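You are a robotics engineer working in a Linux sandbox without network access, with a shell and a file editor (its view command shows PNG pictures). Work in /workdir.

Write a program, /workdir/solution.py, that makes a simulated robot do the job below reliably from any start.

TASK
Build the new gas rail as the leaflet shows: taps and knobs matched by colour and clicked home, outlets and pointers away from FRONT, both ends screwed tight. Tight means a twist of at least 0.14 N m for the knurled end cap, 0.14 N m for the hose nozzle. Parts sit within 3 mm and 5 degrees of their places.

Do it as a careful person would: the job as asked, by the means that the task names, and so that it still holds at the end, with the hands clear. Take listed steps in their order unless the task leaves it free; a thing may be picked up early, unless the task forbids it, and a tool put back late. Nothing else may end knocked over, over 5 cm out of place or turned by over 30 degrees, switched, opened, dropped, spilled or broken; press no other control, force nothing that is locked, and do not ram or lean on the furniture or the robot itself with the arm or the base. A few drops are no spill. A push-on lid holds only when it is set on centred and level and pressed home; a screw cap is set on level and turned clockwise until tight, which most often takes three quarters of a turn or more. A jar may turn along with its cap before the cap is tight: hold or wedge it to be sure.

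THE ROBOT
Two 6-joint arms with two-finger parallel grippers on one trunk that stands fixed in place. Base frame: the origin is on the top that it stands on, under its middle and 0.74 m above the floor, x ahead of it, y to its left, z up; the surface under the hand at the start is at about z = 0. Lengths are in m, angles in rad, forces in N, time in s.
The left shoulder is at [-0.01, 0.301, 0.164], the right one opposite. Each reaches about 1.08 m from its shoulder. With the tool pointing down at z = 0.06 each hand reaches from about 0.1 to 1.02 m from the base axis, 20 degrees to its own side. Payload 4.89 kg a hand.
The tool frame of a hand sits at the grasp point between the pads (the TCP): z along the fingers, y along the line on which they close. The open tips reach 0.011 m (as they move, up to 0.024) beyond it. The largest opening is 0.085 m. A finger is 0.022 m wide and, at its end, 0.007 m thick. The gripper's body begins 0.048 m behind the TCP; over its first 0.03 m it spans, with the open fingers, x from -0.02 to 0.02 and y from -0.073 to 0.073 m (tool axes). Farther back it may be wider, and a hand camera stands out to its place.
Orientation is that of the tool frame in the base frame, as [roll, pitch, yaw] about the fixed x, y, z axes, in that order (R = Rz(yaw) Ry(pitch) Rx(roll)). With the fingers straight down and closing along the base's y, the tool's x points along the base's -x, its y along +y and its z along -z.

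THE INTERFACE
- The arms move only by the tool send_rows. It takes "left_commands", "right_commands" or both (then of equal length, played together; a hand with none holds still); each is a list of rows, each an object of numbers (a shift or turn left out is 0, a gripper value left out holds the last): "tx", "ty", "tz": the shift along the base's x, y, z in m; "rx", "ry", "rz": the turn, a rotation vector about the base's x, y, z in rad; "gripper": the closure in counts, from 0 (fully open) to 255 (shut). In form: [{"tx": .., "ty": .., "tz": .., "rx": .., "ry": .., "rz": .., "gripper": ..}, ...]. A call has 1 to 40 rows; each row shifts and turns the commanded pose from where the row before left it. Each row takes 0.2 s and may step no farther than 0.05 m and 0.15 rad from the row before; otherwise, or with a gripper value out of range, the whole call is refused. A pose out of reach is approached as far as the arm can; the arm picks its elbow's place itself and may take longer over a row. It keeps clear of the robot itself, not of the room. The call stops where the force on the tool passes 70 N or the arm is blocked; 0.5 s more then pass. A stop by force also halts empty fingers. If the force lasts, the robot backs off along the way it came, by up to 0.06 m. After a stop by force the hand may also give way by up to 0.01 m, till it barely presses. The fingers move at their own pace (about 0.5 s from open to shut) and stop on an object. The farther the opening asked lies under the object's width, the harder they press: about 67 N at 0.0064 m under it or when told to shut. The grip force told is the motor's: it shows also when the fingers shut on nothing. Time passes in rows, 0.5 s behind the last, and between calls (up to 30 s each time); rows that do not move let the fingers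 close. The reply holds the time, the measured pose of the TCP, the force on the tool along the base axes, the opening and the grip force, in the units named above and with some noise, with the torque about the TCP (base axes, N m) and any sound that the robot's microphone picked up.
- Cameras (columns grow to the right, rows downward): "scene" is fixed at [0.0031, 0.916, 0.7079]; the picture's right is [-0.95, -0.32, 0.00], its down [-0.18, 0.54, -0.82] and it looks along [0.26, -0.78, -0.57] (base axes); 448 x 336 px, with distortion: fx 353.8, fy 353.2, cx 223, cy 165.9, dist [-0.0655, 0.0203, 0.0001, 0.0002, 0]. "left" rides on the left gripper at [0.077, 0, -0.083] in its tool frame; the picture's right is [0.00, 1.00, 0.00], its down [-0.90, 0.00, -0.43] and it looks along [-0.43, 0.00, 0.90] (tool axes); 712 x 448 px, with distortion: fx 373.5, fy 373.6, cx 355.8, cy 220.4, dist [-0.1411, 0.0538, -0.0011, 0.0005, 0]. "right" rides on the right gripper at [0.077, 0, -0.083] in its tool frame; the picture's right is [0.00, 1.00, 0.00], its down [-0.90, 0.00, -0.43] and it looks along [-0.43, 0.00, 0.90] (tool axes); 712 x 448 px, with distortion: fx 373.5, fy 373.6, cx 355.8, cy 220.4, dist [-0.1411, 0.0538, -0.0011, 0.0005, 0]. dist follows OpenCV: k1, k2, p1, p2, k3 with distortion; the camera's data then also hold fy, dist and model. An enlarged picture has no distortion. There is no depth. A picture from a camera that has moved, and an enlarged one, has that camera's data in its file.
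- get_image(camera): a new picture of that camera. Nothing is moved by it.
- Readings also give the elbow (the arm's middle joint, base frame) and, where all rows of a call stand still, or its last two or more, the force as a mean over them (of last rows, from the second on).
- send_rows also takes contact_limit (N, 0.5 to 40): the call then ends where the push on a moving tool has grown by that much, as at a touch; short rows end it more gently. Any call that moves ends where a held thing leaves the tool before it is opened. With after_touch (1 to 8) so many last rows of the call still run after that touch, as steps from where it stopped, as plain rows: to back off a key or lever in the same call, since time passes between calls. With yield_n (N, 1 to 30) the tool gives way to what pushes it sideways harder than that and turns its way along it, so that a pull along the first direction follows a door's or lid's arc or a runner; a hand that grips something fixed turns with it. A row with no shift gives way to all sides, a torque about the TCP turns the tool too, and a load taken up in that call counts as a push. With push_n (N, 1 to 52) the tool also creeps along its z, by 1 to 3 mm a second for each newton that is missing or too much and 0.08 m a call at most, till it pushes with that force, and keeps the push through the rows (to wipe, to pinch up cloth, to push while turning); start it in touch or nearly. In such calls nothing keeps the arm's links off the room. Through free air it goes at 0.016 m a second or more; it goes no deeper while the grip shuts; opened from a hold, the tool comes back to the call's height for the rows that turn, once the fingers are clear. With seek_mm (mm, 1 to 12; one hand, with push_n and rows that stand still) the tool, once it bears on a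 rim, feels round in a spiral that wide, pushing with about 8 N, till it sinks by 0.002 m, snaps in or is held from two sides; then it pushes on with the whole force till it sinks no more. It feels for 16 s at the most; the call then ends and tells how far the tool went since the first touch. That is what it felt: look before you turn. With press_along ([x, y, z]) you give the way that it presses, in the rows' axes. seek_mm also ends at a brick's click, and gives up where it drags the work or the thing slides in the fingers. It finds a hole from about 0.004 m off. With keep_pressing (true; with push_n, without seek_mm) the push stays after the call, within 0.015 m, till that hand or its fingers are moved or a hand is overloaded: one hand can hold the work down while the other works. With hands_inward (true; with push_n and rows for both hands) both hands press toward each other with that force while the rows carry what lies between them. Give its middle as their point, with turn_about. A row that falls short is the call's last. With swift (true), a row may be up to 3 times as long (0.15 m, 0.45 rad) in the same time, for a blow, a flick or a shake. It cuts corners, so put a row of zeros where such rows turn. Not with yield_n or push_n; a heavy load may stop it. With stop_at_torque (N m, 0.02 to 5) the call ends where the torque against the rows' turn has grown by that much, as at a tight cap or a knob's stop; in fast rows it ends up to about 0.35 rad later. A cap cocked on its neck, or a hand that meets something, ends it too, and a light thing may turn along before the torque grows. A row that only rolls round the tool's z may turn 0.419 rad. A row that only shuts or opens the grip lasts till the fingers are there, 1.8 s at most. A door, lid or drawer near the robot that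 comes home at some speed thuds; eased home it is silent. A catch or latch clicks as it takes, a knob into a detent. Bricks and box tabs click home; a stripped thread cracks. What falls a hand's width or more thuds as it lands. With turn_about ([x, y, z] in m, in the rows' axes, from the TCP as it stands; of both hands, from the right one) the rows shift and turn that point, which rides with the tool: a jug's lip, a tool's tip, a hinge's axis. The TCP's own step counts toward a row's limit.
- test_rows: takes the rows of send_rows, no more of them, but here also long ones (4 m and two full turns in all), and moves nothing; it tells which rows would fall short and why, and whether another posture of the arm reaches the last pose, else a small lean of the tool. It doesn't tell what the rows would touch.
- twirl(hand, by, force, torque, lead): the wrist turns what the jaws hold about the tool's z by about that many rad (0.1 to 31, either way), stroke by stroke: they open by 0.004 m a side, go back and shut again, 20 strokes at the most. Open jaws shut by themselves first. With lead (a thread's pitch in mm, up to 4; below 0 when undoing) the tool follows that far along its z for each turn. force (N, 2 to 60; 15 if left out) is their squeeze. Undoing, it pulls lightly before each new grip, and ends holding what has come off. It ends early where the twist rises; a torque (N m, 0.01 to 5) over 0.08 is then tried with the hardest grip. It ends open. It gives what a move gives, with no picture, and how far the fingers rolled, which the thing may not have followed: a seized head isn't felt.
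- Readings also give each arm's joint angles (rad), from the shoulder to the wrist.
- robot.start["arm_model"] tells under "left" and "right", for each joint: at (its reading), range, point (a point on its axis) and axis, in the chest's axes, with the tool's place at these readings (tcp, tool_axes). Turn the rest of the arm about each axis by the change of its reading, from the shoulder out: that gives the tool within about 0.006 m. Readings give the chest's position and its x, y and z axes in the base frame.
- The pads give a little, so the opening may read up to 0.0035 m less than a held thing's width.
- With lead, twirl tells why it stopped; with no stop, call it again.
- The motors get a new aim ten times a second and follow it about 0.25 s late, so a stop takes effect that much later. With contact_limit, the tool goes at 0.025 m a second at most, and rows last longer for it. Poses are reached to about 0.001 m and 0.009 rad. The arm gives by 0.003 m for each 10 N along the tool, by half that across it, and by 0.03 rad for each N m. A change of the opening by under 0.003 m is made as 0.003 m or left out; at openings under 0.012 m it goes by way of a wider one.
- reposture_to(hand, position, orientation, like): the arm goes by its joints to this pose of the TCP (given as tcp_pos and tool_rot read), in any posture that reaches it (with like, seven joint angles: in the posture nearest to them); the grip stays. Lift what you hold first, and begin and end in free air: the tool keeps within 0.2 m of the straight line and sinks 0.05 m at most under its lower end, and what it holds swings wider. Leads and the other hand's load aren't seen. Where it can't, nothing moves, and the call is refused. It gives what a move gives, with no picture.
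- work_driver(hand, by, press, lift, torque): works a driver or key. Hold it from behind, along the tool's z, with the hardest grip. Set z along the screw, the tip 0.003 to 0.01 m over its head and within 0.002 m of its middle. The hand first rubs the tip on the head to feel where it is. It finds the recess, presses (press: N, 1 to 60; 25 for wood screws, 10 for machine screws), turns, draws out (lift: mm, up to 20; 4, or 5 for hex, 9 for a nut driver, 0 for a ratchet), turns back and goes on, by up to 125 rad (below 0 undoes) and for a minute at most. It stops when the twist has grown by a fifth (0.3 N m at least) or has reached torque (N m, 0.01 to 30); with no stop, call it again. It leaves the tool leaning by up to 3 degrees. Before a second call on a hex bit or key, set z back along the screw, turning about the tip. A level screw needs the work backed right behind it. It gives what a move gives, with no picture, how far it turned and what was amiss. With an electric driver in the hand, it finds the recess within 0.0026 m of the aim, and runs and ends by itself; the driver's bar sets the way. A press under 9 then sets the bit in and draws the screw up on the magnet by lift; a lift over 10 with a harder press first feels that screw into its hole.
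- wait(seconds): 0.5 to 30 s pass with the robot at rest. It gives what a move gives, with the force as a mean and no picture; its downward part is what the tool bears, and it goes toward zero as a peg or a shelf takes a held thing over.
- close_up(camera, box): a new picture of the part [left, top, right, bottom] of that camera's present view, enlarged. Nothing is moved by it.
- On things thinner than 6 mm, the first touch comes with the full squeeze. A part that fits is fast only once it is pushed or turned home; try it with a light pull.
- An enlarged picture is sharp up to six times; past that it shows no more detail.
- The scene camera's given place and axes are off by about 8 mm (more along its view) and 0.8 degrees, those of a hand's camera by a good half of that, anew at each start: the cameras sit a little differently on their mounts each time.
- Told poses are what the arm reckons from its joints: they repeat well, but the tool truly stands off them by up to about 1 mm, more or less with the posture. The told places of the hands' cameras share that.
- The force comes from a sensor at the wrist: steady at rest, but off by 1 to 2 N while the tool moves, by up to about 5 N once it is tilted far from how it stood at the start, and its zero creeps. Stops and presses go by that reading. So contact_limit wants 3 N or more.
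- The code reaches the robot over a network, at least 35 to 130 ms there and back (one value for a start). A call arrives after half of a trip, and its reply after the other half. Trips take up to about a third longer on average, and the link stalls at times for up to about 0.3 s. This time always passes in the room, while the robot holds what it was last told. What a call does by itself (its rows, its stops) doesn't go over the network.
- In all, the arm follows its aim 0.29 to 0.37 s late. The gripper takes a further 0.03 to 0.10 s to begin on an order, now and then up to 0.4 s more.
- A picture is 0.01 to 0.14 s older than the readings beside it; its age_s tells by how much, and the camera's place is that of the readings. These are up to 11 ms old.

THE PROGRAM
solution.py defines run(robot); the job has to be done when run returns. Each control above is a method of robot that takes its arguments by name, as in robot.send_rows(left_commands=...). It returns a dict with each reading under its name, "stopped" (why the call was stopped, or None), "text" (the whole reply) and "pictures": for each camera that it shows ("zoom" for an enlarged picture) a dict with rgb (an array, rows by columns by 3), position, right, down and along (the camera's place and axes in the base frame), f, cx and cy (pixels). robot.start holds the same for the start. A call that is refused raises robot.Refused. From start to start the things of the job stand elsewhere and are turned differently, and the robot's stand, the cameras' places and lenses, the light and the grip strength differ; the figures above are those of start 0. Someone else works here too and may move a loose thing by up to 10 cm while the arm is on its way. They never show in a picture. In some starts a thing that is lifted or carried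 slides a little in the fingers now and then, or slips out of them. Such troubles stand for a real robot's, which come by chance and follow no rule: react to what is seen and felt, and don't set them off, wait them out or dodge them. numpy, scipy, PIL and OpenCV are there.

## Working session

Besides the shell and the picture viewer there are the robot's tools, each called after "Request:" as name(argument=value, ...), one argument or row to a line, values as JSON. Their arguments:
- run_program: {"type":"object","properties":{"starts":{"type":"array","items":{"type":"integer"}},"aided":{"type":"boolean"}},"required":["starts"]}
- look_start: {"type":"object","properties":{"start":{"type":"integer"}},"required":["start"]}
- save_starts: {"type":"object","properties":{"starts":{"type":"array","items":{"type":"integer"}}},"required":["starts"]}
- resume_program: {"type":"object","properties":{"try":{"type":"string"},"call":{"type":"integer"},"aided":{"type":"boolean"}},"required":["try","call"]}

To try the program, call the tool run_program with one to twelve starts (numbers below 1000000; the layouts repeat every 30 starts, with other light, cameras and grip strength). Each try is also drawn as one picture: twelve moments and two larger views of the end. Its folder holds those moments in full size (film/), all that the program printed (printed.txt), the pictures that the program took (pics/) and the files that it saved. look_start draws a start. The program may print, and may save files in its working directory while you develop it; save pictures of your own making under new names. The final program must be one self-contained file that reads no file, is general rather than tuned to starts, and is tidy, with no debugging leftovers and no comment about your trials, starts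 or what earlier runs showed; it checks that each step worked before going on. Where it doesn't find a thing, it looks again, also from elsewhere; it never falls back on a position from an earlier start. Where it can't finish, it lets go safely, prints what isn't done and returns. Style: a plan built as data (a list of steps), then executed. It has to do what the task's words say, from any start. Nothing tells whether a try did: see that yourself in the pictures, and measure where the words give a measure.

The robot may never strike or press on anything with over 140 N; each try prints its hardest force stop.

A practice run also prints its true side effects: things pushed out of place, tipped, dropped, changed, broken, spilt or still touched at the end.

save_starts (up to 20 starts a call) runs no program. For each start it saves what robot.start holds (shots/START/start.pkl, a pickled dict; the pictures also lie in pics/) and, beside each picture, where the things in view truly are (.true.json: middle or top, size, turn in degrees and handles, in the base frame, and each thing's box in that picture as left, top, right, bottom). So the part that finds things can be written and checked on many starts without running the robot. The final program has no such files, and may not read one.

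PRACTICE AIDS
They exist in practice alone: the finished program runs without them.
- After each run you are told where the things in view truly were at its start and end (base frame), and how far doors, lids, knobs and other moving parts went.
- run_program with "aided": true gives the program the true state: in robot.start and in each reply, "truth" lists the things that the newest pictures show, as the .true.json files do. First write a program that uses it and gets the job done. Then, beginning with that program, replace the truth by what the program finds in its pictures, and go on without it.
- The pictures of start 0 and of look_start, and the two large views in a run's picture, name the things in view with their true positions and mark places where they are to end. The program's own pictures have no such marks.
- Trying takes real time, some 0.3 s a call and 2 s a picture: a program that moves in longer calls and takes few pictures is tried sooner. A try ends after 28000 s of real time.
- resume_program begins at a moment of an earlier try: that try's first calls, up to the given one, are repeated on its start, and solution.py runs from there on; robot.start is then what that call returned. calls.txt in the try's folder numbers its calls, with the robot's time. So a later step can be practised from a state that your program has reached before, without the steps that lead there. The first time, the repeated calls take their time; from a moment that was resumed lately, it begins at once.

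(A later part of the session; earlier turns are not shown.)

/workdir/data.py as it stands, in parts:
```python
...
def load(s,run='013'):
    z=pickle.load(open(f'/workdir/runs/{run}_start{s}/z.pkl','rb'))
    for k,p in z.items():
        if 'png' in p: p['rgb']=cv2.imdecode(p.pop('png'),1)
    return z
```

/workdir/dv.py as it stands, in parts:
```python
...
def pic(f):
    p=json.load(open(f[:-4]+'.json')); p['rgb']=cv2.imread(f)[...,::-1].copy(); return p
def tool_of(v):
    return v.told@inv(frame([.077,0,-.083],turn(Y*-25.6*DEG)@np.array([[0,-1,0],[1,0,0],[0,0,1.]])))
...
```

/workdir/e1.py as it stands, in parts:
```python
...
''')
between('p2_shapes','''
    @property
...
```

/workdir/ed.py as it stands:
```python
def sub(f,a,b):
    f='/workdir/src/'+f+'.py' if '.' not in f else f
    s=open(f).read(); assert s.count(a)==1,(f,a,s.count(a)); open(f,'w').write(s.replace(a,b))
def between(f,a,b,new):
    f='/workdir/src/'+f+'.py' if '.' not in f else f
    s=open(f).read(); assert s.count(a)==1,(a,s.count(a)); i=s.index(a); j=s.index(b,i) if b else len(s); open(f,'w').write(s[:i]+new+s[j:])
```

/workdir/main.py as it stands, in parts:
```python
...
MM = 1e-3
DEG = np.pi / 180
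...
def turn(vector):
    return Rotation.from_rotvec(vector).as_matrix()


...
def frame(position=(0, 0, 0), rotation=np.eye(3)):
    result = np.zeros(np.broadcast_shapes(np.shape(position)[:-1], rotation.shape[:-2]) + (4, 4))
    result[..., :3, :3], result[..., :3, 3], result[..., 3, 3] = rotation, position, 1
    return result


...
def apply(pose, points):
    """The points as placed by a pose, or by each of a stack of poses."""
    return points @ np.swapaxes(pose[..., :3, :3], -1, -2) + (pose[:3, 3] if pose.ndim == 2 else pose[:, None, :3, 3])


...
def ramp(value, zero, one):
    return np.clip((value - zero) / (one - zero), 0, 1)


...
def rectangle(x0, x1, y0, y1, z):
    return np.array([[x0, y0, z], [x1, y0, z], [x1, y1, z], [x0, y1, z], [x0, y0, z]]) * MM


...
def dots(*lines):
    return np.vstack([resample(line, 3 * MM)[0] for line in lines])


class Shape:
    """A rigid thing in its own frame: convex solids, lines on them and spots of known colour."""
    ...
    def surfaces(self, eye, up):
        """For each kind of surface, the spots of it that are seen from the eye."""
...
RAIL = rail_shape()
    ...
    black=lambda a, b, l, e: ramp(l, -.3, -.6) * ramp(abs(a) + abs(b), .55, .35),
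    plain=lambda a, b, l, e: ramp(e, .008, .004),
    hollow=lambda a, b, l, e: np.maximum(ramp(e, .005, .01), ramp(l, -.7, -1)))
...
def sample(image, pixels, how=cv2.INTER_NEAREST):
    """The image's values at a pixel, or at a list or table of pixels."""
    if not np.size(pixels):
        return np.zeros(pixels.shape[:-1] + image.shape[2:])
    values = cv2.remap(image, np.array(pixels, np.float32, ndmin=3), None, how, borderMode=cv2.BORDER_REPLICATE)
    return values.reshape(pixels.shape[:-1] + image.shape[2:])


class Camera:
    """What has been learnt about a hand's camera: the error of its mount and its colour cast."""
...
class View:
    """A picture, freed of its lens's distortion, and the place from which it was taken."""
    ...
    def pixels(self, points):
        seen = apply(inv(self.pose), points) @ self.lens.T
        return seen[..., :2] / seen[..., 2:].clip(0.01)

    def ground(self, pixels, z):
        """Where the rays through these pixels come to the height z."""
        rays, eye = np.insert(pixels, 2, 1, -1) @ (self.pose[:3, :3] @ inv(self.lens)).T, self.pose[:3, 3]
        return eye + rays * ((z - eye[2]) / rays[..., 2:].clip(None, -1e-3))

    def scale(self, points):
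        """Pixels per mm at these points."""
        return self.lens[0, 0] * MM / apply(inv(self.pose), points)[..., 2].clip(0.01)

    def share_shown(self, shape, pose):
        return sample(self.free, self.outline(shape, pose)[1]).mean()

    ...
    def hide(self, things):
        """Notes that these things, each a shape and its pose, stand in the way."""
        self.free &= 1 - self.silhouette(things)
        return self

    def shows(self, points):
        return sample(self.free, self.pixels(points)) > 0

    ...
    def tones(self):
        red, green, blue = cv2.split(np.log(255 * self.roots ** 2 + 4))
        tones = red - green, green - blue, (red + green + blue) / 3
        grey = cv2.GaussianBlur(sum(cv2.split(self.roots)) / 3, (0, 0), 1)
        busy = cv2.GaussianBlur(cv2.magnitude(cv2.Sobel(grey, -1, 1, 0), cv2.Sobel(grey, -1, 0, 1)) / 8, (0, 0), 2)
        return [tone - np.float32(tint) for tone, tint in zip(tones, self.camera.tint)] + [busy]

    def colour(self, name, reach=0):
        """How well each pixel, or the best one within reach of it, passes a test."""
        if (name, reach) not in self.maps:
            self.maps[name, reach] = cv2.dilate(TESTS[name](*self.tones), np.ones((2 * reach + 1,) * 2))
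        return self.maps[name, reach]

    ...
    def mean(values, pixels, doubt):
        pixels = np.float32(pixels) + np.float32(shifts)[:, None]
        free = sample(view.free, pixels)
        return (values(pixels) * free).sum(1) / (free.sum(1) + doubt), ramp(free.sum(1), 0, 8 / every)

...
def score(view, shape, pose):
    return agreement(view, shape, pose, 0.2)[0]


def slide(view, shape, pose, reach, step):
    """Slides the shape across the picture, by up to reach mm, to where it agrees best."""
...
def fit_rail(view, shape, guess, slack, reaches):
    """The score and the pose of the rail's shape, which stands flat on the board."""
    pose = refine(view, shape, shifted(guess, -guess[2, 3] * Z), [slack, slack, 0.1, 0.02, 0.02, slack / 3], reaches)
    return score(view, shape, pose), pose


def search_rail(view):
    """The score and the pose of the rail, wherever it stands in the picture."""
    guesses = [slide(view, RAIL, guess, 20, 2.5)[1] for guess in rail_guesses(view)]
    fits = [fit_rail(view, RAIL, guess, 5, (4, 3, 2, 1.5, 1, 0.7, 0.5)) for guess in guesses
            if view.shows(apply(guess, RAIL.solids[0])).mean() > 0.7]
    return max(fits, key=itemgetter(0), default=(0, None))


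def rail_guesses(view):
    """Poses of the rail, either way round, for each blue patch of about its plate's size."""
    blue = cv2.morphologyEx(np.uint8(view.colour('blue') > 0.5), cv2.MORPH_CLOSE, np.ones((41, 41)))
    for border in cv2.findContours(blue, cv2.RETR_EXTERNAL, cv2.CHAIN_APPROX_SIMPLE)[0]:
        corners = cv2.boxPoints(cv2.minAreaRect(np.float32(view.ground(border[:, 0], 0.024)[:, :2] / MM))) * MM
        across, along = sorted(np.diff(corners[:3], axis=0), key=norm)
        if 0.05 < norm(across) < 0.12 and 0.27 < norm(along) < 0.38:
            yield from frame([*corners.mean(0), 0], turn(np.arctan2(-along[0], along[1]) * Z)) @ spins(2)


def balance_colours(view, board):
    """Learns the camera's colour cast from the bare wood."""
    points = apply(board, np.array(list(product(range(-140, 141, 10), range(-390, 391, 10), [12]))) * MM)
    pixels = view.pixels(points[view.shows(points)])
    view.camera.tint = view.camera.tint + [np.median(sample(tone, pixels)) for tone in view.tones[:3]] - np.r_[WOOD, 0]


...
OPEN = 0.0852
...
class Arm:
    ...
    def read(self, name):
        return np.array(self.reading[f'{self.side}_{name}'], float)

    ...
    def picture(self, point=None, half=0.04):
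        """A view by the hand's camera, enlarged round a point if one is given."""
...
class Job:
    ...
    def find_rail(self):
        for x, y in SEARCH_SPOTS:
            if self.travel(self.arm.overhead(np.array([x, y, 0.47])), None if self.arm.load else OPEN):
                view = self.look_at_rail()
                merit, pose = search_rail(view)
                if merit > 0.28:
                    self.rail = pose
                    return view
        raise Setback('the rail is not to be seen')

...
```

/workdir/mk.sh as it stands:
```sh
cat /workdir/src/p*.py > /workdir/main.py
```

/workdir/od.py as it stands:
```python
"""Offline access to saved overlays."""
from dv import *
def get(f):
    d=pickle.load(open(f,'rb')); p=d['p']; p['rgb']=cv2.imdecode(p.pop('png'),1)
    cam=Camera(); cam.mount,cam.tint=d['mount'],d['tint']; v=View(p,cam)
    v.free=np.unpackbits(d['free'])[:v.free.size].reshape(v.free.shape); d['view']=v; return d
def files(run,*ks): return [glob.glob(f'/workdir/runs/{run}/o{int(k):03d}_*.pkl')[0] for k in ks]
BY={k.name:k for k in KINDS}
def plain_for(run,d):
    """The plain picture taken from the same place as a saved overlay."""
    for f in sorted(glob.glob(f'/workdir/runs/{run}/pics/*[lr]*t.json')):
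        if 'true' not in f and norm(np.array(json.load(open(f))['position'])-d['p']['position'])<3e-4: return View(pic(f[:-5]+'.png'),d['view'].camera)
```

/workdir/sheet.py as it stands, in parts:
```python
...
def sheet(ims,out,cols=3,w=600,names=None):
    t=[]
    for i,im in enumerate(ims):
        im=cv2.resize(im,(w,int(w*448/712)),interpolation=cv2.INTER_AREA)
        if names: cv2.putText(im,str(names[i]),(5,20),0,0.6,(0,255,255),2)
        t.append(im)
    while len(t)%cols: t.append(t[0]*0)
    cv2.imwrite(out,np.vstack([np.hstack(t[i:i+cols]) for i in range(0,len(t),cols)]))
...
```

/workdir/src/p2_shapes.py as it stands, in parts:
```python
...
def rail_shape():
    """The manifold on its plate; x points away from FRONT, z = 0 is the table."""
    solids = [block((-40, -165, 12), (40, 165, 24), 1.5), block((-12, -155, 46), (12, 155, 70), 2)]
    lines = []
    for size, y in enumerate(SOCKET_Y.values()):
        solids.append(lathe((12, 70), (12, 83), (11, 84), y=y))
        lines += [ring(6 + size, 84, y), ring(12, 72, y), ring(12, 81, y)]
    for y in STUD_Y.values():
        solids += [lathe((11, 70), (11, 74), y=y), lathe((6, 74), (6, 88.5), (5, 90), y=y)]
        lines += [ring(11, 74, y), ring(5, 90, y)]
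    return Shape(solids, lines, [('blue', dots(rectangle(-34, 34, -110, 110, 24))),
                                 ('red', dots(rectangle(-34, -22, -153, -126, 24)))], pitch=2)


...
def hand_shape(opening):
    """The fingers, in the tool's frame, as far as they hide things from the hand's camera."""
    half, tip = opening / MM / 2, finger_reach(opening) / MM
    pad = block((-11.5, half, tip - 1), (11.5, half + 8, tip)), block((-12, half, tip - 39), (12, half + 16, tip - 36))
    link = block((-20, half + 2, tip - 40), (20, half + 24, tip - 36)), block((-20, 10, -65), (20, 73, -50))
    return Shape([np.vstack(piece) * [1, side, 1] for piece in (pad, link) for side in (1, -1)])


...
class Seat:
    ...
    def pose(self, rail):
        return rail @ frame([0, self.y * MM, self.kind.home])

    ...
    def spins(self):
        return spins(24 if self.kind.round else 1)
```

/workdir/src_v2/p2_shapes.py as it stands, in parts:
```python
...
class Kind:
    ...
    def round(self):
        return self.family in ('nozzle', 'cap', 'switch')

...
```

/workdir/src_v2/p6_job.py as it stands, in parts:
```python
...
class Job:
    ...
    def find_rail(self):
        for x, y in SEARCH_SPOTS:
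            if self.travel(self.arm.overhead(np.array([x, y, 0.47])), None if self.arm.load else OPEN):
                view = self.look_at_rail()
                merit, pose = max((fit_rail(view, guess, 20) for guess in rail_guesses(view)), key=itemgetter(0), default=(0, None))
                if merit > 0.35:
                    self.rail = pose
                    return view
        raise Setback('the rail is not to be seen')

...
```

View /workdir/v/a.png

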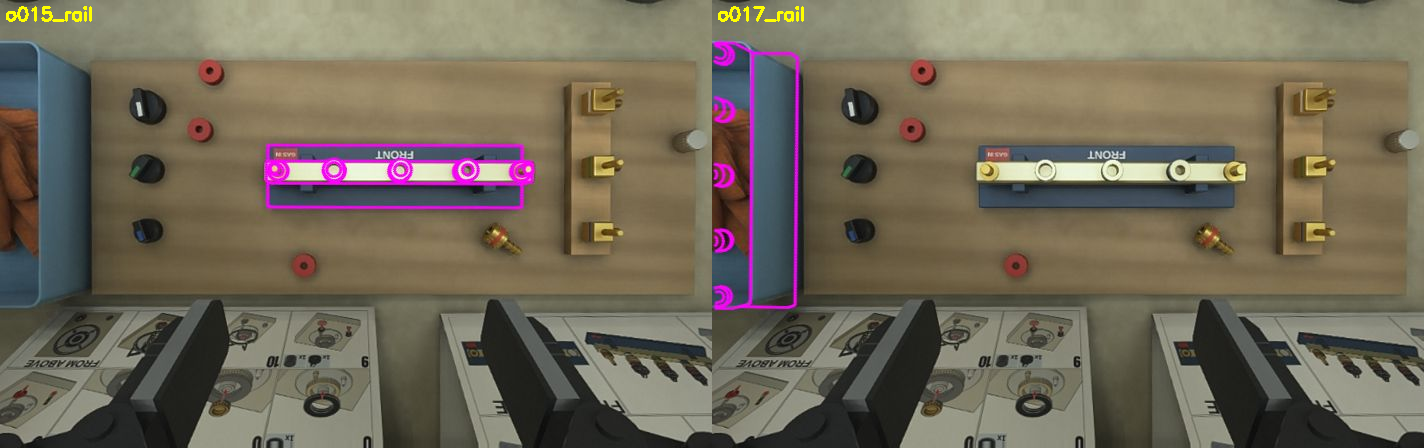

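```bash
cd /workdir && cat > t_rail.py <<'EOF'
from od import *
import re
for run in sorted(glob.glob('runs/01[78]_*')):
    out=[]
    L=open(run+'/log.txt').read().split('\n')
    for i,l in enumerate(L):
        if '== set_up' in l:
            for k in L[i+1:i+9]:
                m=re.search(r'RAIL (\S+) .* (o\d\d\d)',k)
                if m: break
            if not m: continue
            d=get(glob.glob(f'{run}/{m[2]}_*.pkl')[0]); v=d['view']; v.camera.tint=Camera().tint
            for g in list(rail_guesses(v)):
                if v.shows(apply(g,RAIL.solids[0])).mean()<=.7: continue
                s,p=fit_rail(v,RAIL,slide(v,RAIL,g,20,2.5)[1],5,(4,3,2,1.5,1,.7,.5))
                e=score(v,BARE,p) if 'BARE' in dir() else score(v,Shape(RAIL.solids,RAIL.lines,pitch=2),p)
                t={n:np.array([np.median(sample(t,v.pixels(apply(p,pts)))) for t in v.tones[:3]]).round(2).tolist() for n,pts in RAIL.surfaces(apply(inv(p),v.pose[:3,3]),Z) if len(pts)}
                if p[0,0]>.9 or (abs(p[0,0])<.9 and e>.2): out.append(f"   {s:.2f} e{e:.2f} yaw{np.arctan2(p[1,0],p[0,0])/DEG:.0f} "+' '.join(f'{k}={[round(x,2) for x in w]}' for k,w in t.items()))
            if len(out)>3: break
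    print(run); print('\n'.join(out[:4]))
EOF
python t_rail.py
```

```text
runs/017_start10
   0.47 e0.74 yaw-0 blue=[-0.1, -0.11, -0.21] red=[0.59, 0.09, -0.06]
   0.09 e0.34 yaw-90 blue=[-0.17, -0.03, -0.46] red=[-0.17, -0.05, -0.34]
   0.31 e0.34 yaw90 blue=[-0.17, -0.03, -0.46]
   0.53 e0.77 yaw-0 blue=[-0.11, -0.12, -0.16] red=[0.62, 0.11, 0.07]
runs/017_start13
   0.71 e0.71 yaw-0 blue=[-0.02, -0.07, -0.53] red=[0.69, 0.16, -0.3]
   0.46 e0.74 yaw-0 blue=[-0.16, -0.16, -0.38] red=[0.59, 0.09, -0.14]
runs/017_start15
   0.79 e0.79 yaw-0 blue=[-0.05, -0.09, -0.22] red=[0.67, 0.15, -0.12]
   0.09 e0.40 yaw-90 blue=[-0.11, -0.01, -0.45] red=[-0.11, -0.0, -0.45]
   0.30 e0.39 yaw90 blue=[-0.11, -0.01, -0.45]
   0.81 e0.81 yaw0 blue=[-0.03, -0.08, -0.31] red=[0.7, 0.19, -0.21]
runs/017_start17
   0.59 e0.75 yaw-0 blue=[-0.05, -0.05, -0.14] red=[0.61, 0.16, 0.03]
   0.75 e0.80 yaw0 blue=[-0.03, -0.04, -0.2] red=[0.66, 0.17, -0.01]
runs/017_start19
   0.50 e0.77 yaw0 blue=[-0.1, -0.09, -0.09] red=[0.6, 0.14, 0.09]
   0.56 e0.76 yaw0 blue=[-0.11, -0.1, -0.24] red=[0.62, 0.14, -0.06]
runs/017_start20
   0.80 e0.80 yaw0 blue=[-0.04, -0.11, -0.17] red=[0.7, 0.13, -0.04]
   0.15 e0.59 yaw-90 blue=[-0.11, -0.02, -0.31] red=[-0.1, -0.03, -0.25]
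   0.51 e0.58 yaw90 blue=[-0.11, -0.02, -0.3]
   0.58 e0.73 yaw-0 blue=[-0.07, -0.09, -0.29] red=[0.6, 0.13, -0.22]
runs/017_start21
   0.56 e0.75 yaw0 blue=[-0.11, -0.17, -0.13] red=[0.53, 0.08, -0.21]
   0.50 e0.67 yaw0 blue=[-0.13, -0.18, -0.33] red=[0.49, 0.06, -0.42]
runs/017_start25
   0.73 e0.78 yaw-0 blue=[-0.09, -0.13, 0.0] red=[0.66, 0.07, 0.09]
   0.15 e0.50 yaw-90 blue=[-0.16, -0.05, -0.23] red=[-0.15, -0.05, -0.17]
   0.48 e0.48 yaw90 blue=[-0.17, -0.05, -0.23]
   0.53 e0.79 yaw-0 blue=[-0.11, -0.14, 0.02] red=[0.58, 0.05, 0.1]
runs/017_start26
   0.80 e0.80 yaw0 blue=[-0.05, -0.09, -0.22] red=[0.76, 0.19, -0.32]
   0.81 e0.81 yaw1 blue=[-0.07, -0.1, -0.26] red=[0.73, 0.18, -0.31]
runs/017_start3
   0.80 e0.80 yaw0 blue=[-0.04, -0.07, -0.13] red=[0.72, 0.16, -0.09]
   0.10 e0.52 yaw-90 blue=[-0.12, 0.01, -0.4] red=[-0.11, 0.02, -0.36]
   0.34 e0.51 yaw90 blue=[-0.12, 0.01, -0.39]
   0.55 e0.78 yaw-0 blue=[-0.1, -0.22, 0.0] red=[0.56, 0.01, 0.06]
runs/017_start7
   0.35 e0.70 yaw-0 blue=[-0.12, -0.12, -0.21] red=[0.56, 0.07, 0.04]
   0.56 e0.71 yaw0 blue=[-0.08, -0.12, -0.27] red=[0.64, 0.1, -0.09]
runs/017_start9
   0.76 e0.76 yaw-0 blue=[-0.04, -0.06, -0.65] red=[0.78, 0.23, -0.69]
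   0.57 e0.77 yaw-0 blue=[-0.15, -0.12, -0.36] red=[0.64, 0.15, -0.35]
runs/018_start1
   0.52 e0.72 yaw0 blue=[-0.1, -0.12, -0.13] red=[0.61, 0.06, -0.01]
   0.20 e0.68 yaw-90 blue=[-0.18, -0.05, -0.24] red=[-0.17, -0.06, -0.24]
   0.68 e0.68 yaw90 blue=[-0.18, -0.05, -0.24]
   0.51 e0.76 yaw0 blue=[-0.18, -0.17, -0.14] red=[0.6, 0.06, -0.05]
runs/018_start11
   0.62 e0.82 yaw0 blue=[-0.08, -0.12, -0.35] red=[0.59, 0.11, -0.03]
   0.57 e0.74 yaw1 blue=[-0.11, -0.14, -0.49] red=[0.61, 0.1, -0.09]
runs/018_start12
   0.64 e0.79 yaw-0 blue=[-0.12, -0.16, -0.3] red=[0.6, 0.06, -0.15]
   0.15 e0.50 yaw-90 blue=[-0.17, -0.05, -0.55] red=[0.06, 0.18, -0.34]
   0.51 e0.51 yaw90 blue=[-0.16, -0.05, -0.55]
   0.47 e0.72 yaw0 blue=[-0.12, -0.17, -0.12] red=[0.58, 0.06, 0.07]
runs/018_start14
   0.52 e0.75 yaw0 blue=[-0.11, -0.12, 0.03] red=[0.56, 0.1, 0.11]
   0.60 e0.67 yaw0 blue=[-0.02, -0.09, -0.15] red=[0.61, 0.19, -0.08]
runs/018_start16
   0.53 e0.80 yaw-0 blue=[-0.14, -0.2, -0.23] red=[0.58, 0.02, -0.08]
   0.52 e0.79 yaw0 blue=[-0.15, -0.21, -0.21] red=[0.55, 0.05, -0.07]
runs/018_start18
   0.76 e0.76 yaw-0 blue=[-0.08, -0.1, -0.07] red=[0.67, 0.13, -0.0]
   0.62 e0.74 yaw-0 blue=[-0.07, -0.09, -0.04] red=[0.61, 0.12, 0.06]
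runs/018_start23
   0.59 e0.76 yaw0 blue=[-0.08, -0.16, 0.05] red=[0.61, 0.07, 0.13]
   0.52 e0.72 yaw0 blue=[-0.07, -0.14, 0.04] red=[0.59, 0.08, 0.11]
runs/018_start4
   0.77 e0.80 yaw-0 blue=[-0.12, -0.1, -0.3] red=[0.65, 0.15, -0.12]
   0.11 e0.42 yaw-90 blue=[-0.18, -0.02, -0.32] red=[-0.18, -0.01, -0.3]
   0.35 e0.42 yaw90 blue=[-0.18, -0.02, -0.32]
   0.68 e0.80 yaw0 blue=[-0.06, -0.06, -0.28] red=[0.61, 0.16, -0.02]
runs/018_start6
   0.39 e0.77 yaw0 blue=[-0.15, -0.12, -0.09] red=[0.54, 0.1, 0.05]
   0.31 e0.81 yaw-0 blue=[-0.18, -0.14, -0.22] red=[0.46, 0.04, -0.01]
   0.14 e0.46 yaw-91 blue=[-0.26, -0.09, -0.34] red=[-0.27, -0.1, -0.11]
   0.45 e0.45 yaw89 blue=[-0.26, -0.09, -0.34]
runs/018_start8
   0.75 e0.81 yaw-0 blue=[-0.07, -0.1, -0.19] red=[0.64, 0.16, -0.05]
   0.63 e0.82 yaw0 blue=[-0.06, -0.09, -0.25] red=[0.6, 0.13, -0.0]
```

```bash
cd /workdir && cat > e2.py <<'EOF'
from ed import *
sub('p2_shapes',"[('blue', dots(rectangle(-34, 34, -110, 110, 24))),","[('plate', dots(rectangle(-34, 34, -110, 110, 24))),")
sub('p2_shapes',"('red', dots(rectangle(-34, -22, -153, -126, 24)))]","('label', dots(rectangle(-34, -22, -153, -126, 24)))]")
sub('p3_vision',"    plain=lambda","""    plate=lambda a, b, l, e: ramp(b, .2, -.1),
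    label=lambda a, b, l, e: ramp(a, .15, .4) * ramp(b, .5, .3),
    plain=lambda""")
between('p3_vision','def search_rail(view):','def balance_colours','''def search_rail(view):
    """The score and the pose of the rail, wherever it stands in the picture."""
    guesses = [slide(view, RAIL, guess, 20, 2.5)[1] for blueness in (0.8, 0.5) for guess in rail_guesses(view, blueness)]
    fits = [fit_rail(view, RAIL, guess, 5, (4, 3, 2, 1.5, 1, 0.7, 0.5)) for guess in guesses
            if view.share_shown(RAIL, guess) > 0.9]
    return max(fits, key=itemgetter(0), default=(0, None))


def rail_guesses(view, blueness):
    """Poses of the rail, either way round, for each blue patch of about its plate's size."""
    blue = cv2.morphologyEx(np.uint8(view.colour('plate') > blueness), cv2.MORPH_CLOSE, np.ones((41, 41)))
    for border in cv2.findContours(blue, cv2.RETR_EXTERNAL, cv2.CHAIN_APPROX_SIMPLE)[0]:
        corners = cv2.boxPoints(cv2.minAreaRect(np.float32(view.ground(border[:, 0], 0.024)[:, :2] / MM))) * MM
        across, along = sorted(np.diff(corners[:3], axis=0), key=norm)
        if 0.05 < norm(across) < 0.12 and 0.27 < norm(along) < 0.38:
            yield from frame([*corners.mean(0), 0], turn(np.arctan2(-along[0], along[1]) * Z)) @ spins(2)


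''')
sub('p6_job','if merit > 0.28:','if merit > 0.35:')
EOF
python e2.py; sh mk.sh; cat > t_rail.py <<'EOF'
from od import *
import re
for run in sorted(glob.glob('runs/01[678]_*')):
    out=[]
    for f in sorted(glob.glob(run+'/pics/*[lr]*t.json')):
        if 'true' in f: continue
        j=json.load(open(f))
        if abs(j['position'][2]-.47)>.004 or j['along'][2]>-.99: continue
        v=View(pic(f[:-5]+'.png'),Camera()); v.hide([(hand_shape(OPEN),tool_of(v))])
        r=[]
        for b in (.8,.5):
            fits=sorted([(round(s,2),round(np.arctan2(p[1,0],p[0,0])/DEG)) for s,p in (fit_rail(v,RAIL,g,5,(4,3,2,1.5,1,.7,.5)) for g in (slide(v,RAIL,g,20,2.5)[1] for g in rail_guesses(v,b)) if v.share_shown(RAIL,g)>.9)])[::-1]
            r.append(' '.join(f'{a:.2f}@{b}' for a,b in fits))
        out.append('/'.join(r))
    print(run[5:],' | '.join(out[:4]))
EOF
python t_rail.py
```

```text
016_start0 0.78@0 0.37@90 0.23@180 0.11@-90/0.78@0 0.23@180 | 0.80@0 0.24@180/0.80@0 0.24@180
016_start19 0.77@0 0.23@-180/0.77@0 0.23@-180 | 0.76@0 0.23@-180/0.76@0 0.23@-180
016_start2 0.77@1 0.23@-179/0.77@1 0.23@-179 | 0.78@0 0.23@-180/
016_start5 0.77@0 0.23@-180/0.78@0 0.23@-180 | 0.76@0 0.23@-180/0.76@0 0.23@-180 | 0.77@0 0.23@-180/
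017_start10 0.74@0 0.22@180/0.75@0 0.22@180 | 0.77@0 0.23@180/0.77@0 0.23@180
017_start13 0.73@0 0.22@180/0.73@0 0.22@180 | 0.74@0 0.22@180/0.75@0 0.22@180
017_start15 0.79@0 0.24@180/0.79@0 0.24@180 | 0.81@0 0.24@-180/0.81@0 0.24@-180
017_start17 0.77@0 0.23@180/0.77@0 0.23@180 | 0.80@0 0.24@-180/0.80@0 0.24@-180
017_start19 0.77@0 0.23@-180/0.77@0 0.23@-180 | 0.76@0 0.23@-180/0.77@0 0.23@180
017_start20 0.80@0 0.24@-180/0.80@0 0.24@-180 | 0.72@0 0.22@180/0.72@0 0.22@180
017_start21 0.74@0 0.22@-180/ | 0.69@0 0.21@-180/
017_start25 0.78@0 0.23@180/0.78@0 0.23@180 | 0.79@0 0.23@180/0.79@0 0.23@180 | 0.79@0 0.24@180/0.79@0 0.24@180
017_start26 0.80@0 0.24@-180/0.80@0 0.24@-180 | 0.80@1 0.24@-179/0.80@1 0.24@-179
017_start3 0.80@0 0.24@-180/0.80@0 0.24@-180 | 0.78@0 0.23@180/
017_start7 0.72@0 0.21@180/0.72@0 0.21@180 | 0.72@0 0.22@-180/0.72@0 0.22@-180 | 0.70@0 0.21@-180/0.71@0 0.21@-180
017_start9 0.76@0 0.23@180/0.76@0 0.23@180 | 0.76@0 0.23@180/0.76@0 0.23@180 | 0.76@0 0.23@180/0.76@0 0.23@180
018_start1 0.73@0 0.22@-180/0.72@0 0.22@-180 | 0.76@0 0.23@-180/0.76@0 0.23@-180
018_start11 0.82@0 0.24@-180/0.82@0 0.24@-180 | 0.74@1 0.22@-179/0.74@1 0.22@-180
018_start12 0.79@0 0.24@180/0.66@-1 0.16@179 | 0.78@0 0.23@180/
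018_start14 0.75@0 0.22@-180/0.75@0 0.22@-180 | 0.72@0 0.22@-180/0.73@0 0.22@-180
018_start16 0.80@0 0.24@180 0.02@-90/0.80@0 0.24@180 | 0.80@0 0.24@-180/0.80@0 0.24@-180
018_start18 0.77@0 0.23@180 0.03@-90/0.76@0 0.23@180 | 0.75@0 0.23@180/0.74@0 0.23@180
018_start23 0.76@0 0.23@-180/0.76@0 0.23@-180 | 0.72@0 0.22@-180/0.72@0 0.22@-180
018_start4 0.80@0 0.24@180/0.81@0 0.24@180 | 0.80@0 0.24@-180/0.80@0 0.24@-180
018_start6 0.77@0 0.23@-180/0.77@0 0.23@-180 | 0.80@0 0.24@-180/0.80@0 0.24@-180 | 0.80@0 0.24@-180/0.81@0 0.24@-180 | 0.80@0 0.24@-180/0.80@0 0.24@-180
018_start8 0.81@0 0.24@180/0.81@0 0.24@180 | 0.82@0 0.24@-180/0.82@0 0.24@-180
```

```bash
cd /workdir && python - <<'EOF'
from ed import *
sub('p6_job','if merit > 0.35:','if merit > 0.45:')
sub('p3_vision','for blueness in (0.8, 0.5)','for blueness in (0.8, 0.6)')
EOF
sh mk.sh; cat > t_rail2.py <<'EOF'
from od import *
for run in ['runs/017_start26','runs/017_start7','runs/016_start2','runs/017_start20']:
    out=[]
    for f in sorted(glob.glob(run+'/pics/*[lr]*t.json')):
        if 'true' in f: continue
        j=json.load(open(f))
        if abs(j['position'][2]-.42)>.004 or j['along'][2]>-.99: continue
        v=View(pic(f[:-5]+'.png'),Camera()); v.hide([(hand_shape(OPEN),tool_of(v))])
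        s,p=search_rail(v); out.append(f"{f.split('/')[-1][:3]}:{s:.2f}")
    print(run[5:],' '.join(out[:30]))
EOF
python t_rail2.py; grep -h "TRUE {\|TRUE None" runs/018_*/log.txt | sed 's/.*name.: .//; s/centre//' | awk '{$1=$1};1' | tr -d "':,}" | paste - - - | cut -c1-250
```

```text
017_start26 020:0.82 033:0.00 061:0.82 077:0.00 414:0.56 423:0.00 437:0.00 452:0.00 462:0.43 472:0.60 506:0.00 527:0.00 548:0.00 569:0.00 591:0.00 613:0.00
017_start7 021:0.80 035:0.00 064:0.79 078:0.00 519:0.57 528:0.00 540:0.00 552:0.00 562:0.44 571:0.55
016_start2 021:0.85 036:0.00 062:0.83 082:0.00 470:0.00
017_start20 021:0.84 036:0.00 065:0.73 079:0.00 132:0.75 321:0.00 343:0.67 429:0.70 466:0.70 502:0.69 540:0.69 579:0.70
small gas tap  [0.388 0.064 0.032] yaw 41.0 tilt 90	medium gas tap  [0.329 0.242 0.035] yaw -67.0 tilt 53	large gas tap  [0.413 -0.097 0.027] yaw -134.0 tilt 87
small control knob  [0.379 0.106 0.024] yaw -9.0 tilt 126	medium control knob  [0.379 0.025 0.025] yaw 167.0 tilt 132	large control knob  [0.312 -0.159 0.025] yaw -87.0 tilt 0
knurled end cap  [0.381 0.217 0.025] yaw -6.0 tilt 87	small gas tap  [0.443 0.388 0.047] yaw 0.0 tilt 0	medium gas tap  [0.363 0.388 0.047] yaw -1.0 tilt 0
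large gas tap  [0.531 0.101 0.026] yaw 177.0 tilt 90	small control knob  [0.438 0.097 0.025] yaw -85.0 tilt 0	medium control knob  [0.4 -0.095 0.025] yaw -113.0 tilt 0
large control knob  [0.282 -0.19 0.025] yaw -79.0 tilt 0	knurled end cap  [0.369 0.337 0.023] yaw 124.0 tilt 180	hose nozzle  [0.541 0.253 0.014] yaw -4.0 tilt 87
small gas tap  [0.542 0.134 0.023] yaw -179.0 tilt 47	medium gas tap  [0.411 0.28 0.041] yaw -105.0 tilt 90	large gas tap  [0.463 0.154 0.026] yaw 18.0 tilt 90
small control knob  [0.458 -0.105 0.025] yaw -79.0 tilt 0	medium control knob  [0.393 -0.199 0.025] yaw 91.0 tilt 132	large control knob  [0.197 -0.092 0.019] yaw -102.0 tilt 19
knurled end cap  [0.378 0.24 0.023] yaw 4.0 tilt 180	small gas tap  [0.393 0.16 0.032] yaw 18.0 tilt 90	medium gas tap  [0.494 0.138 0.026] yaw -180.0 tilt 118
large gas tap  [0.256 0.132 0.034] yaw 23.0 tilt 90	small control knob  [0.422 -0.236 0.025] yaw -76.0 tilt 0	medium control knob  [0.388 -0.15 0.025] yaw -143.0 tilt 0
large control knob  [0.357 -0.213 0.026] yaw -12.0 tilt 137	knurled end cap  [0.39 0.232 0.039] yaw -9.0 tilt 0	hose nozzle  [0.368 -0.045 0.029] yaw -117.0 tilt 82
small gas tap  [0.451 0.134 0.024] yaw -101.0 tilt 90	medium gas tap  [0.499 0.061 0.025] yaw 46.0 tilt 90	large gas tap  [0.422 0.052 0.028] yaw -19.0 tilt 90
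small control knob  [0.466 -0.189 0.025] yaw 14.0 tilt 0	medium control knob  [0.385 -0.272 0.025] yaw -139.0 tilt 0	large control knob  [0.302 -0.261 0.025] yaw -82.0 tilt 0
knurled end cap  [0.457 0.204 0.025] yaw 174.0 tilt 87	hose nozzle  [0.462 0.103 0.029] yaw -1.0 tilt 80	small gas tap  [0.494 0.235 0.024] yaw 93.0 tilt 90
medium gas tap  [0.418 0.216 0.025] yaw -142.0 tilt 90	large gas tap  [0.426 0.111 0.027] yaw -169.0 tilt 90	small control knob  [0.453 -0.112 0.025] yaw -80.0 tilt 0
medium control knob  [0.372 0.03 0.097] yaw -90.0 tilt 0	large control knob  [0.371 -0.043 0.097] yaw -90.0 tilt 0	hose nozzle  [0.357 0.457 0.014] yaw 51.0 tilt 86
small gas tap  [0.482 0.094 0.024] yaw 169.0 tilt 90	medium gas tap  [0.375 0.169 0.025] yaw -109.0 tilt 90	large gas tap  [0.335 -0.062 0.101] yaw -81.0 tilt 0
small control knob  [0.411 -0.204 0.025] yaw -65.0 tilt 0	medium control knob  [0.317 -0.295 0.025] yaw -170.0 tilt 0	large control knob  [0.311 -0.199 0.033] yaw -36.0 tilt 90
knurled end cap  [0.325 0.158 0.023] yaw 29.0 tilt 180	hose nozzle  [0.417 -0.013 0.026] yaw 100.0 tilt 90	small gas tap  [0.455 0.205 0.024] yaw -109.0 tilt 90
medium gas tap  [0.37 0.293 0.029] yaw -76.0 tilt 77	large gas tap  [0.386 0.055 0.101] yaw -74.0 tilt 0	small control knob  [0.461 -0.176 0.025] yaw -73.0 tilt 0
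medium control knob  [0.362 -0.24 0.025] yaw -125.0 tilt 0	large control knob  [0.263 -0.251 0.025] yaw -77.0 tilt 0	hose nozzle  [0.417 0.069 0.029] yaw 138.0 tilt 79
small gas tap  [0.435 0.283 0.043] yaw -27.0 tilt 0	medium gas tap  [0.409 0.33 0.041] yaw -87.0 tilt 90	large gas tap  [0.381 0.037 0.101] yaw -82.0 tilt 0
small control knob  [0.441 -0.238 0.025] yaw -70.0 tilt 0	medium control knob  [0.391 -0.181 0.025] yaw -117.0 tilt 0	large control knob  [0.302 -0.218 0.025] yaw -81.0 tilt 0
knurled end cap  [0.332 0.308 0.039] yaw 89.0 tilt 180	small gas tap  [0.426 0.294 0.043] yaw -45.0 tilt 0	medium gas tap  [0.326 0.386 0.041] yaw 93.0 tilt 90
small control knob  [0.451 0.059 0.025] yaw -82.0 tilt 0	medium control knob  [0.497 0.023 0.025] yaw -29.0 tilt 132	large control knob  [0.319 -0.12 0.025] yaw 118.0 tilt 0
knurled end cap  [0.382 0.325 0.023] yaw -69.0 tilt 0		
```

```bash
cd /workdir && sed -i 's/if merit > 0.45:/if merit > 0.4:/' src/p6_job.py && sh mk.sh; grep -B4 -h "slipped out" runs/018*/log.txt | cut -c1-200; cat > tum.py <<'EOF'
"""The data set of dropped parts."""
from od import *
def cases(fam=None):
    out=[]
    for run in sorted(glob.glob('/workdir/runs/018_*')):
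        for n in range(8):
            near=sorted(glob.glob(f'{run}/o*_near{n}.pkl')); scans=sorted(glob.glob(f'{run}/o*_scan{n}.pkl'))
            f=('tap','tap','tap','knob','knob','knob','cap','nozzle')[n]
            if near and fam in (None,f): out.append((f"{run.split('start')[1]}.{n}",near,scans))
    return out
if __name__=='__main__':
    ims=[];names=[]
    for name,near,_ in cases(sys.argv[1]):
        d=get(near[min(1,len(near)-1)]); v=d['view']; im=v.rgb[...,::-1].copy(); im[v.free==0]//=2
        ims.append(im[:,132:580]); names.append(f"{name} t{d['true']['tilt']} n{len(near)}")
    sheet(ims,'v/a.png',cols=8,w=220,names=names)
EOF
python tum.py tap
```

```text
 305.5 #276  . r 5 [ 12.1  12.3 -55.1] 0.02 129  -> [454.6 264.7  72.2] F [ 0.5 -0.3 -0.3] Tz 0.02 w 41.5 0 q 0.1  
 307.8 #277  . r 8 [  0.    0.  -35.2] 0.00  cont=6 -> [454.4 264.6  37. ] F [ 0.5 -0.1  0.1] Tz 0.0 w 41.5 0 q 0.1  
 308.9 #278  . r 1 [0. 0. 0.] 0.00 255  -> [454.3 264.6  37. ] F [ 0.   0.2 -0.3] Tz 0.0 w 25.5 58 q 0.1  
 310.4 #279  . r 3 [ 0.  0. 63.] 0.00   -> [454.2 264.5 100.2] F [ 0.5  0.1 -0.8] Tz -0.01 w 0.0 47 q 0.1  the held thing left the tool
 310.4 #279  !! the end cap slipped out of the fingers
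--
 344.9 #279  . r 5 [ -1.4   4.7 -55.6] 0.01 126  -> [469.3 231.8  75.1] F [-1.2  0.2  0.8] Tz 0.05 w 43.7 0 q 0.62  
 347.1 #280  . r 7 [  0.   0. -35.] 0.00  cont=6 -> [469.2 231.8  40.4] F [-0.6  0.3  1.5] Tz 0.07 w 43.7 0 q 0.62  
 348.3 #281  . r 1 [0. 0. 0.] 0.00 255  -> [469.2 231.8  40.6] F [-0.7 -0.2  1.6] Tz 0.05 w 26.8 65 q 0.62  
 349.9 #282  . r 4 [  0.    0.  119.4] 0.00   -> [469.7 232.2 159.6] F [-0.7  0.1  0.9] Tz 0.03 w 0.0 53 q 0.62 thud the held thing left the tool
 349.9 #282  !! the hose nozzle slipped out of the fingers
```

View /workdir/v/a.png

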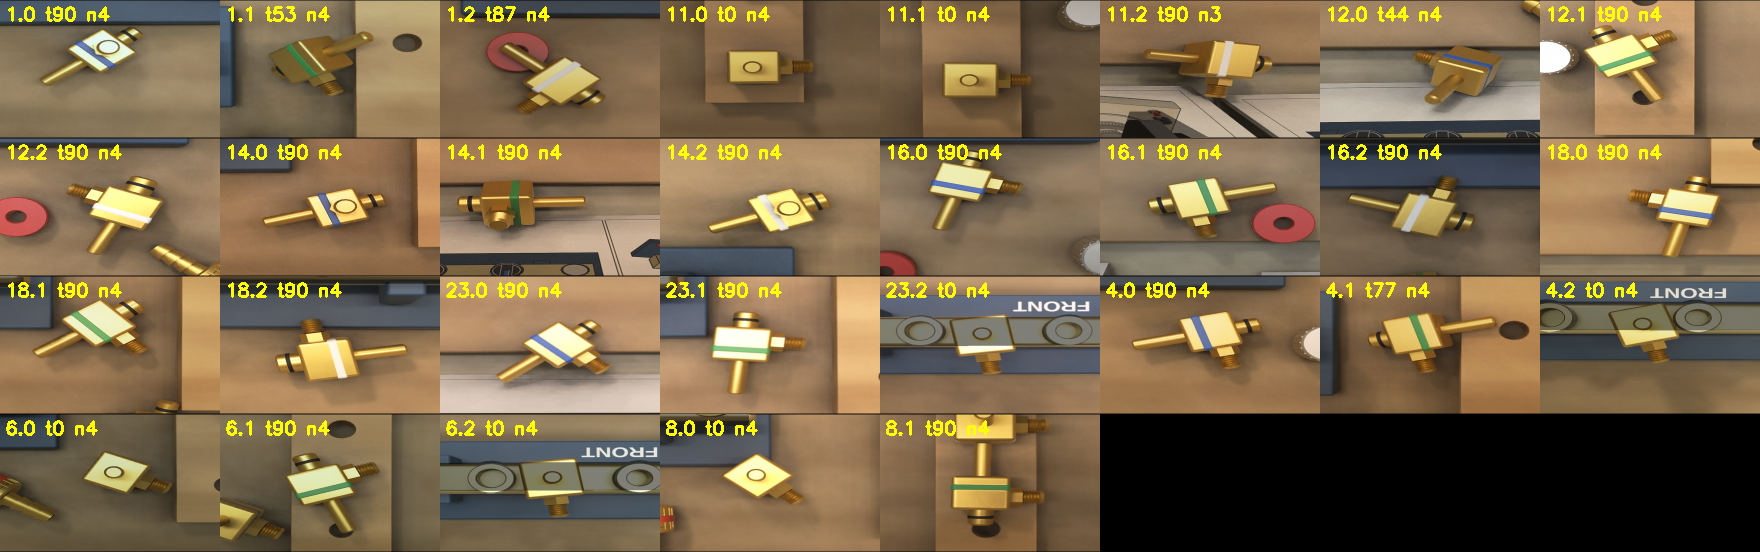

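```bash
cd /workdir && cat > t_tv.py <<'EOF'
from tum import *
C={n:(a,b) for n,a,b in cases()}
ims=[];names=[]
for a in sys.argv[1:]:
    n,k=a.split(':'); d=get(C[n][0][int(k)]); v=d['view']; ims.append(v.rgb[...,::-1].copy()); names.append(f"{a} {v.scale(np.array(d['true']['centre'])):.2f}px/mm")
sheet(ims,'v/a.png',cols=2,w=712,names=names)
EOF
python t_tv.py 23.1:1 18.2:0 14.2:3 1.1:1
```

```text
(no output)
```

View /workdir/v/a.png

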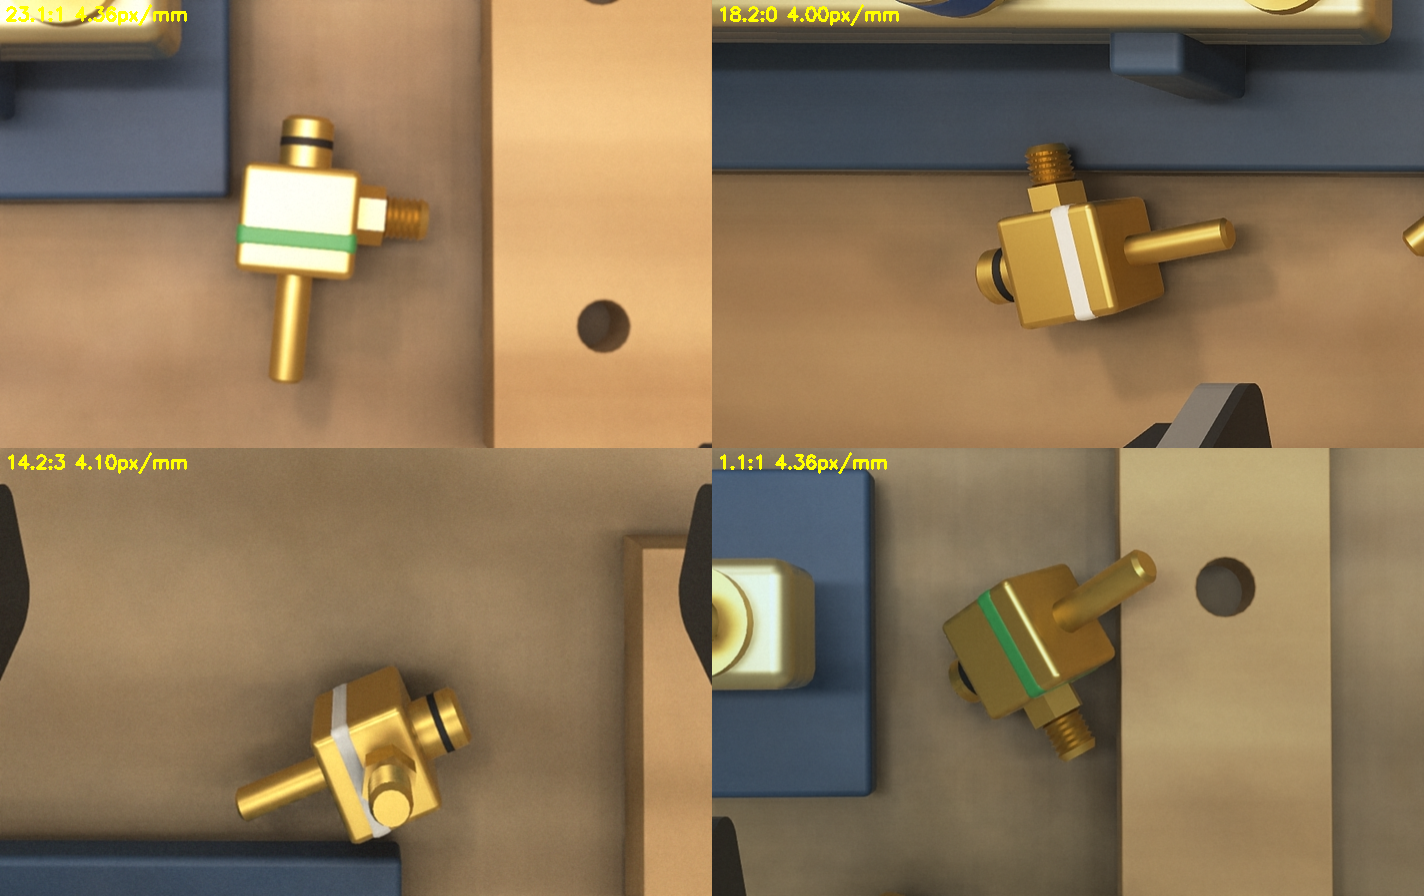

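```bash
cd /workdir && cat sheet.py; cat > t_mask.py <<'EOF'
from tum import *
ims=[];names=[]
for name,near,_ in cases('tap')[::2]:
    d=get(near[int(sys.argv[1])%len(near)]); v=d['view']; a,b,l,e=v.tones
    br=v.colour('brass'); gl=ramp(l,.45,.6)*ramp(a,.2,.12)*ramp(b,.02,.1)
    m=np.dstack([gl,br,br*0+v.colour('black')])*255
    im=np.hstack([v.rgb[...,::-1][74:374,206:506],np.uint8(m)[74:374,206:506]]); ims.append(cv2.resize(im,(712,356))); names.append(name)
    px=v.rgb.min(2); 
rows=[np.hstack([cv2.resize(i,(400,200)) for i in (ims+[ims[0]*0]*4)[k:k+4]]) for k in range(0,len(ims),4)]
cv2.imwrite('v/a.png',np.vstack(rows))
EOF
python t_mask.py 1
```

```text
import sys,pickle,cv2,numpy as np
def sheet(ims,out,cols=3,w=600,names=None):
    t=[]
    for i,im in enumerate(ims):
        im=cv2.resize(im,(w,int(w*448/712)),interpolation=cv2.INTER_AREA)
        if names: cv2.putText(im,str(names[i]),(5,20),0,0.6,(0,255,255),2)
        t.append(im)
    while len(t)%cols: t.append(t[0]*0)
    cv2.imwrite(out,np.vstack([np.hstack(t[i:i+cols]) for i in range(0,len(t),cols)]))
if __name__=='__main__':
    z=pickle.load(open(sys.argv[1],'rb'))
    ks=sys.argv[3:] or list(z)
    sheet([np.ascontiguousarray(z[k]['rgb'][::-1,::-1,::-1]) for k in ks],sys.argv[2],names=ks)
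```

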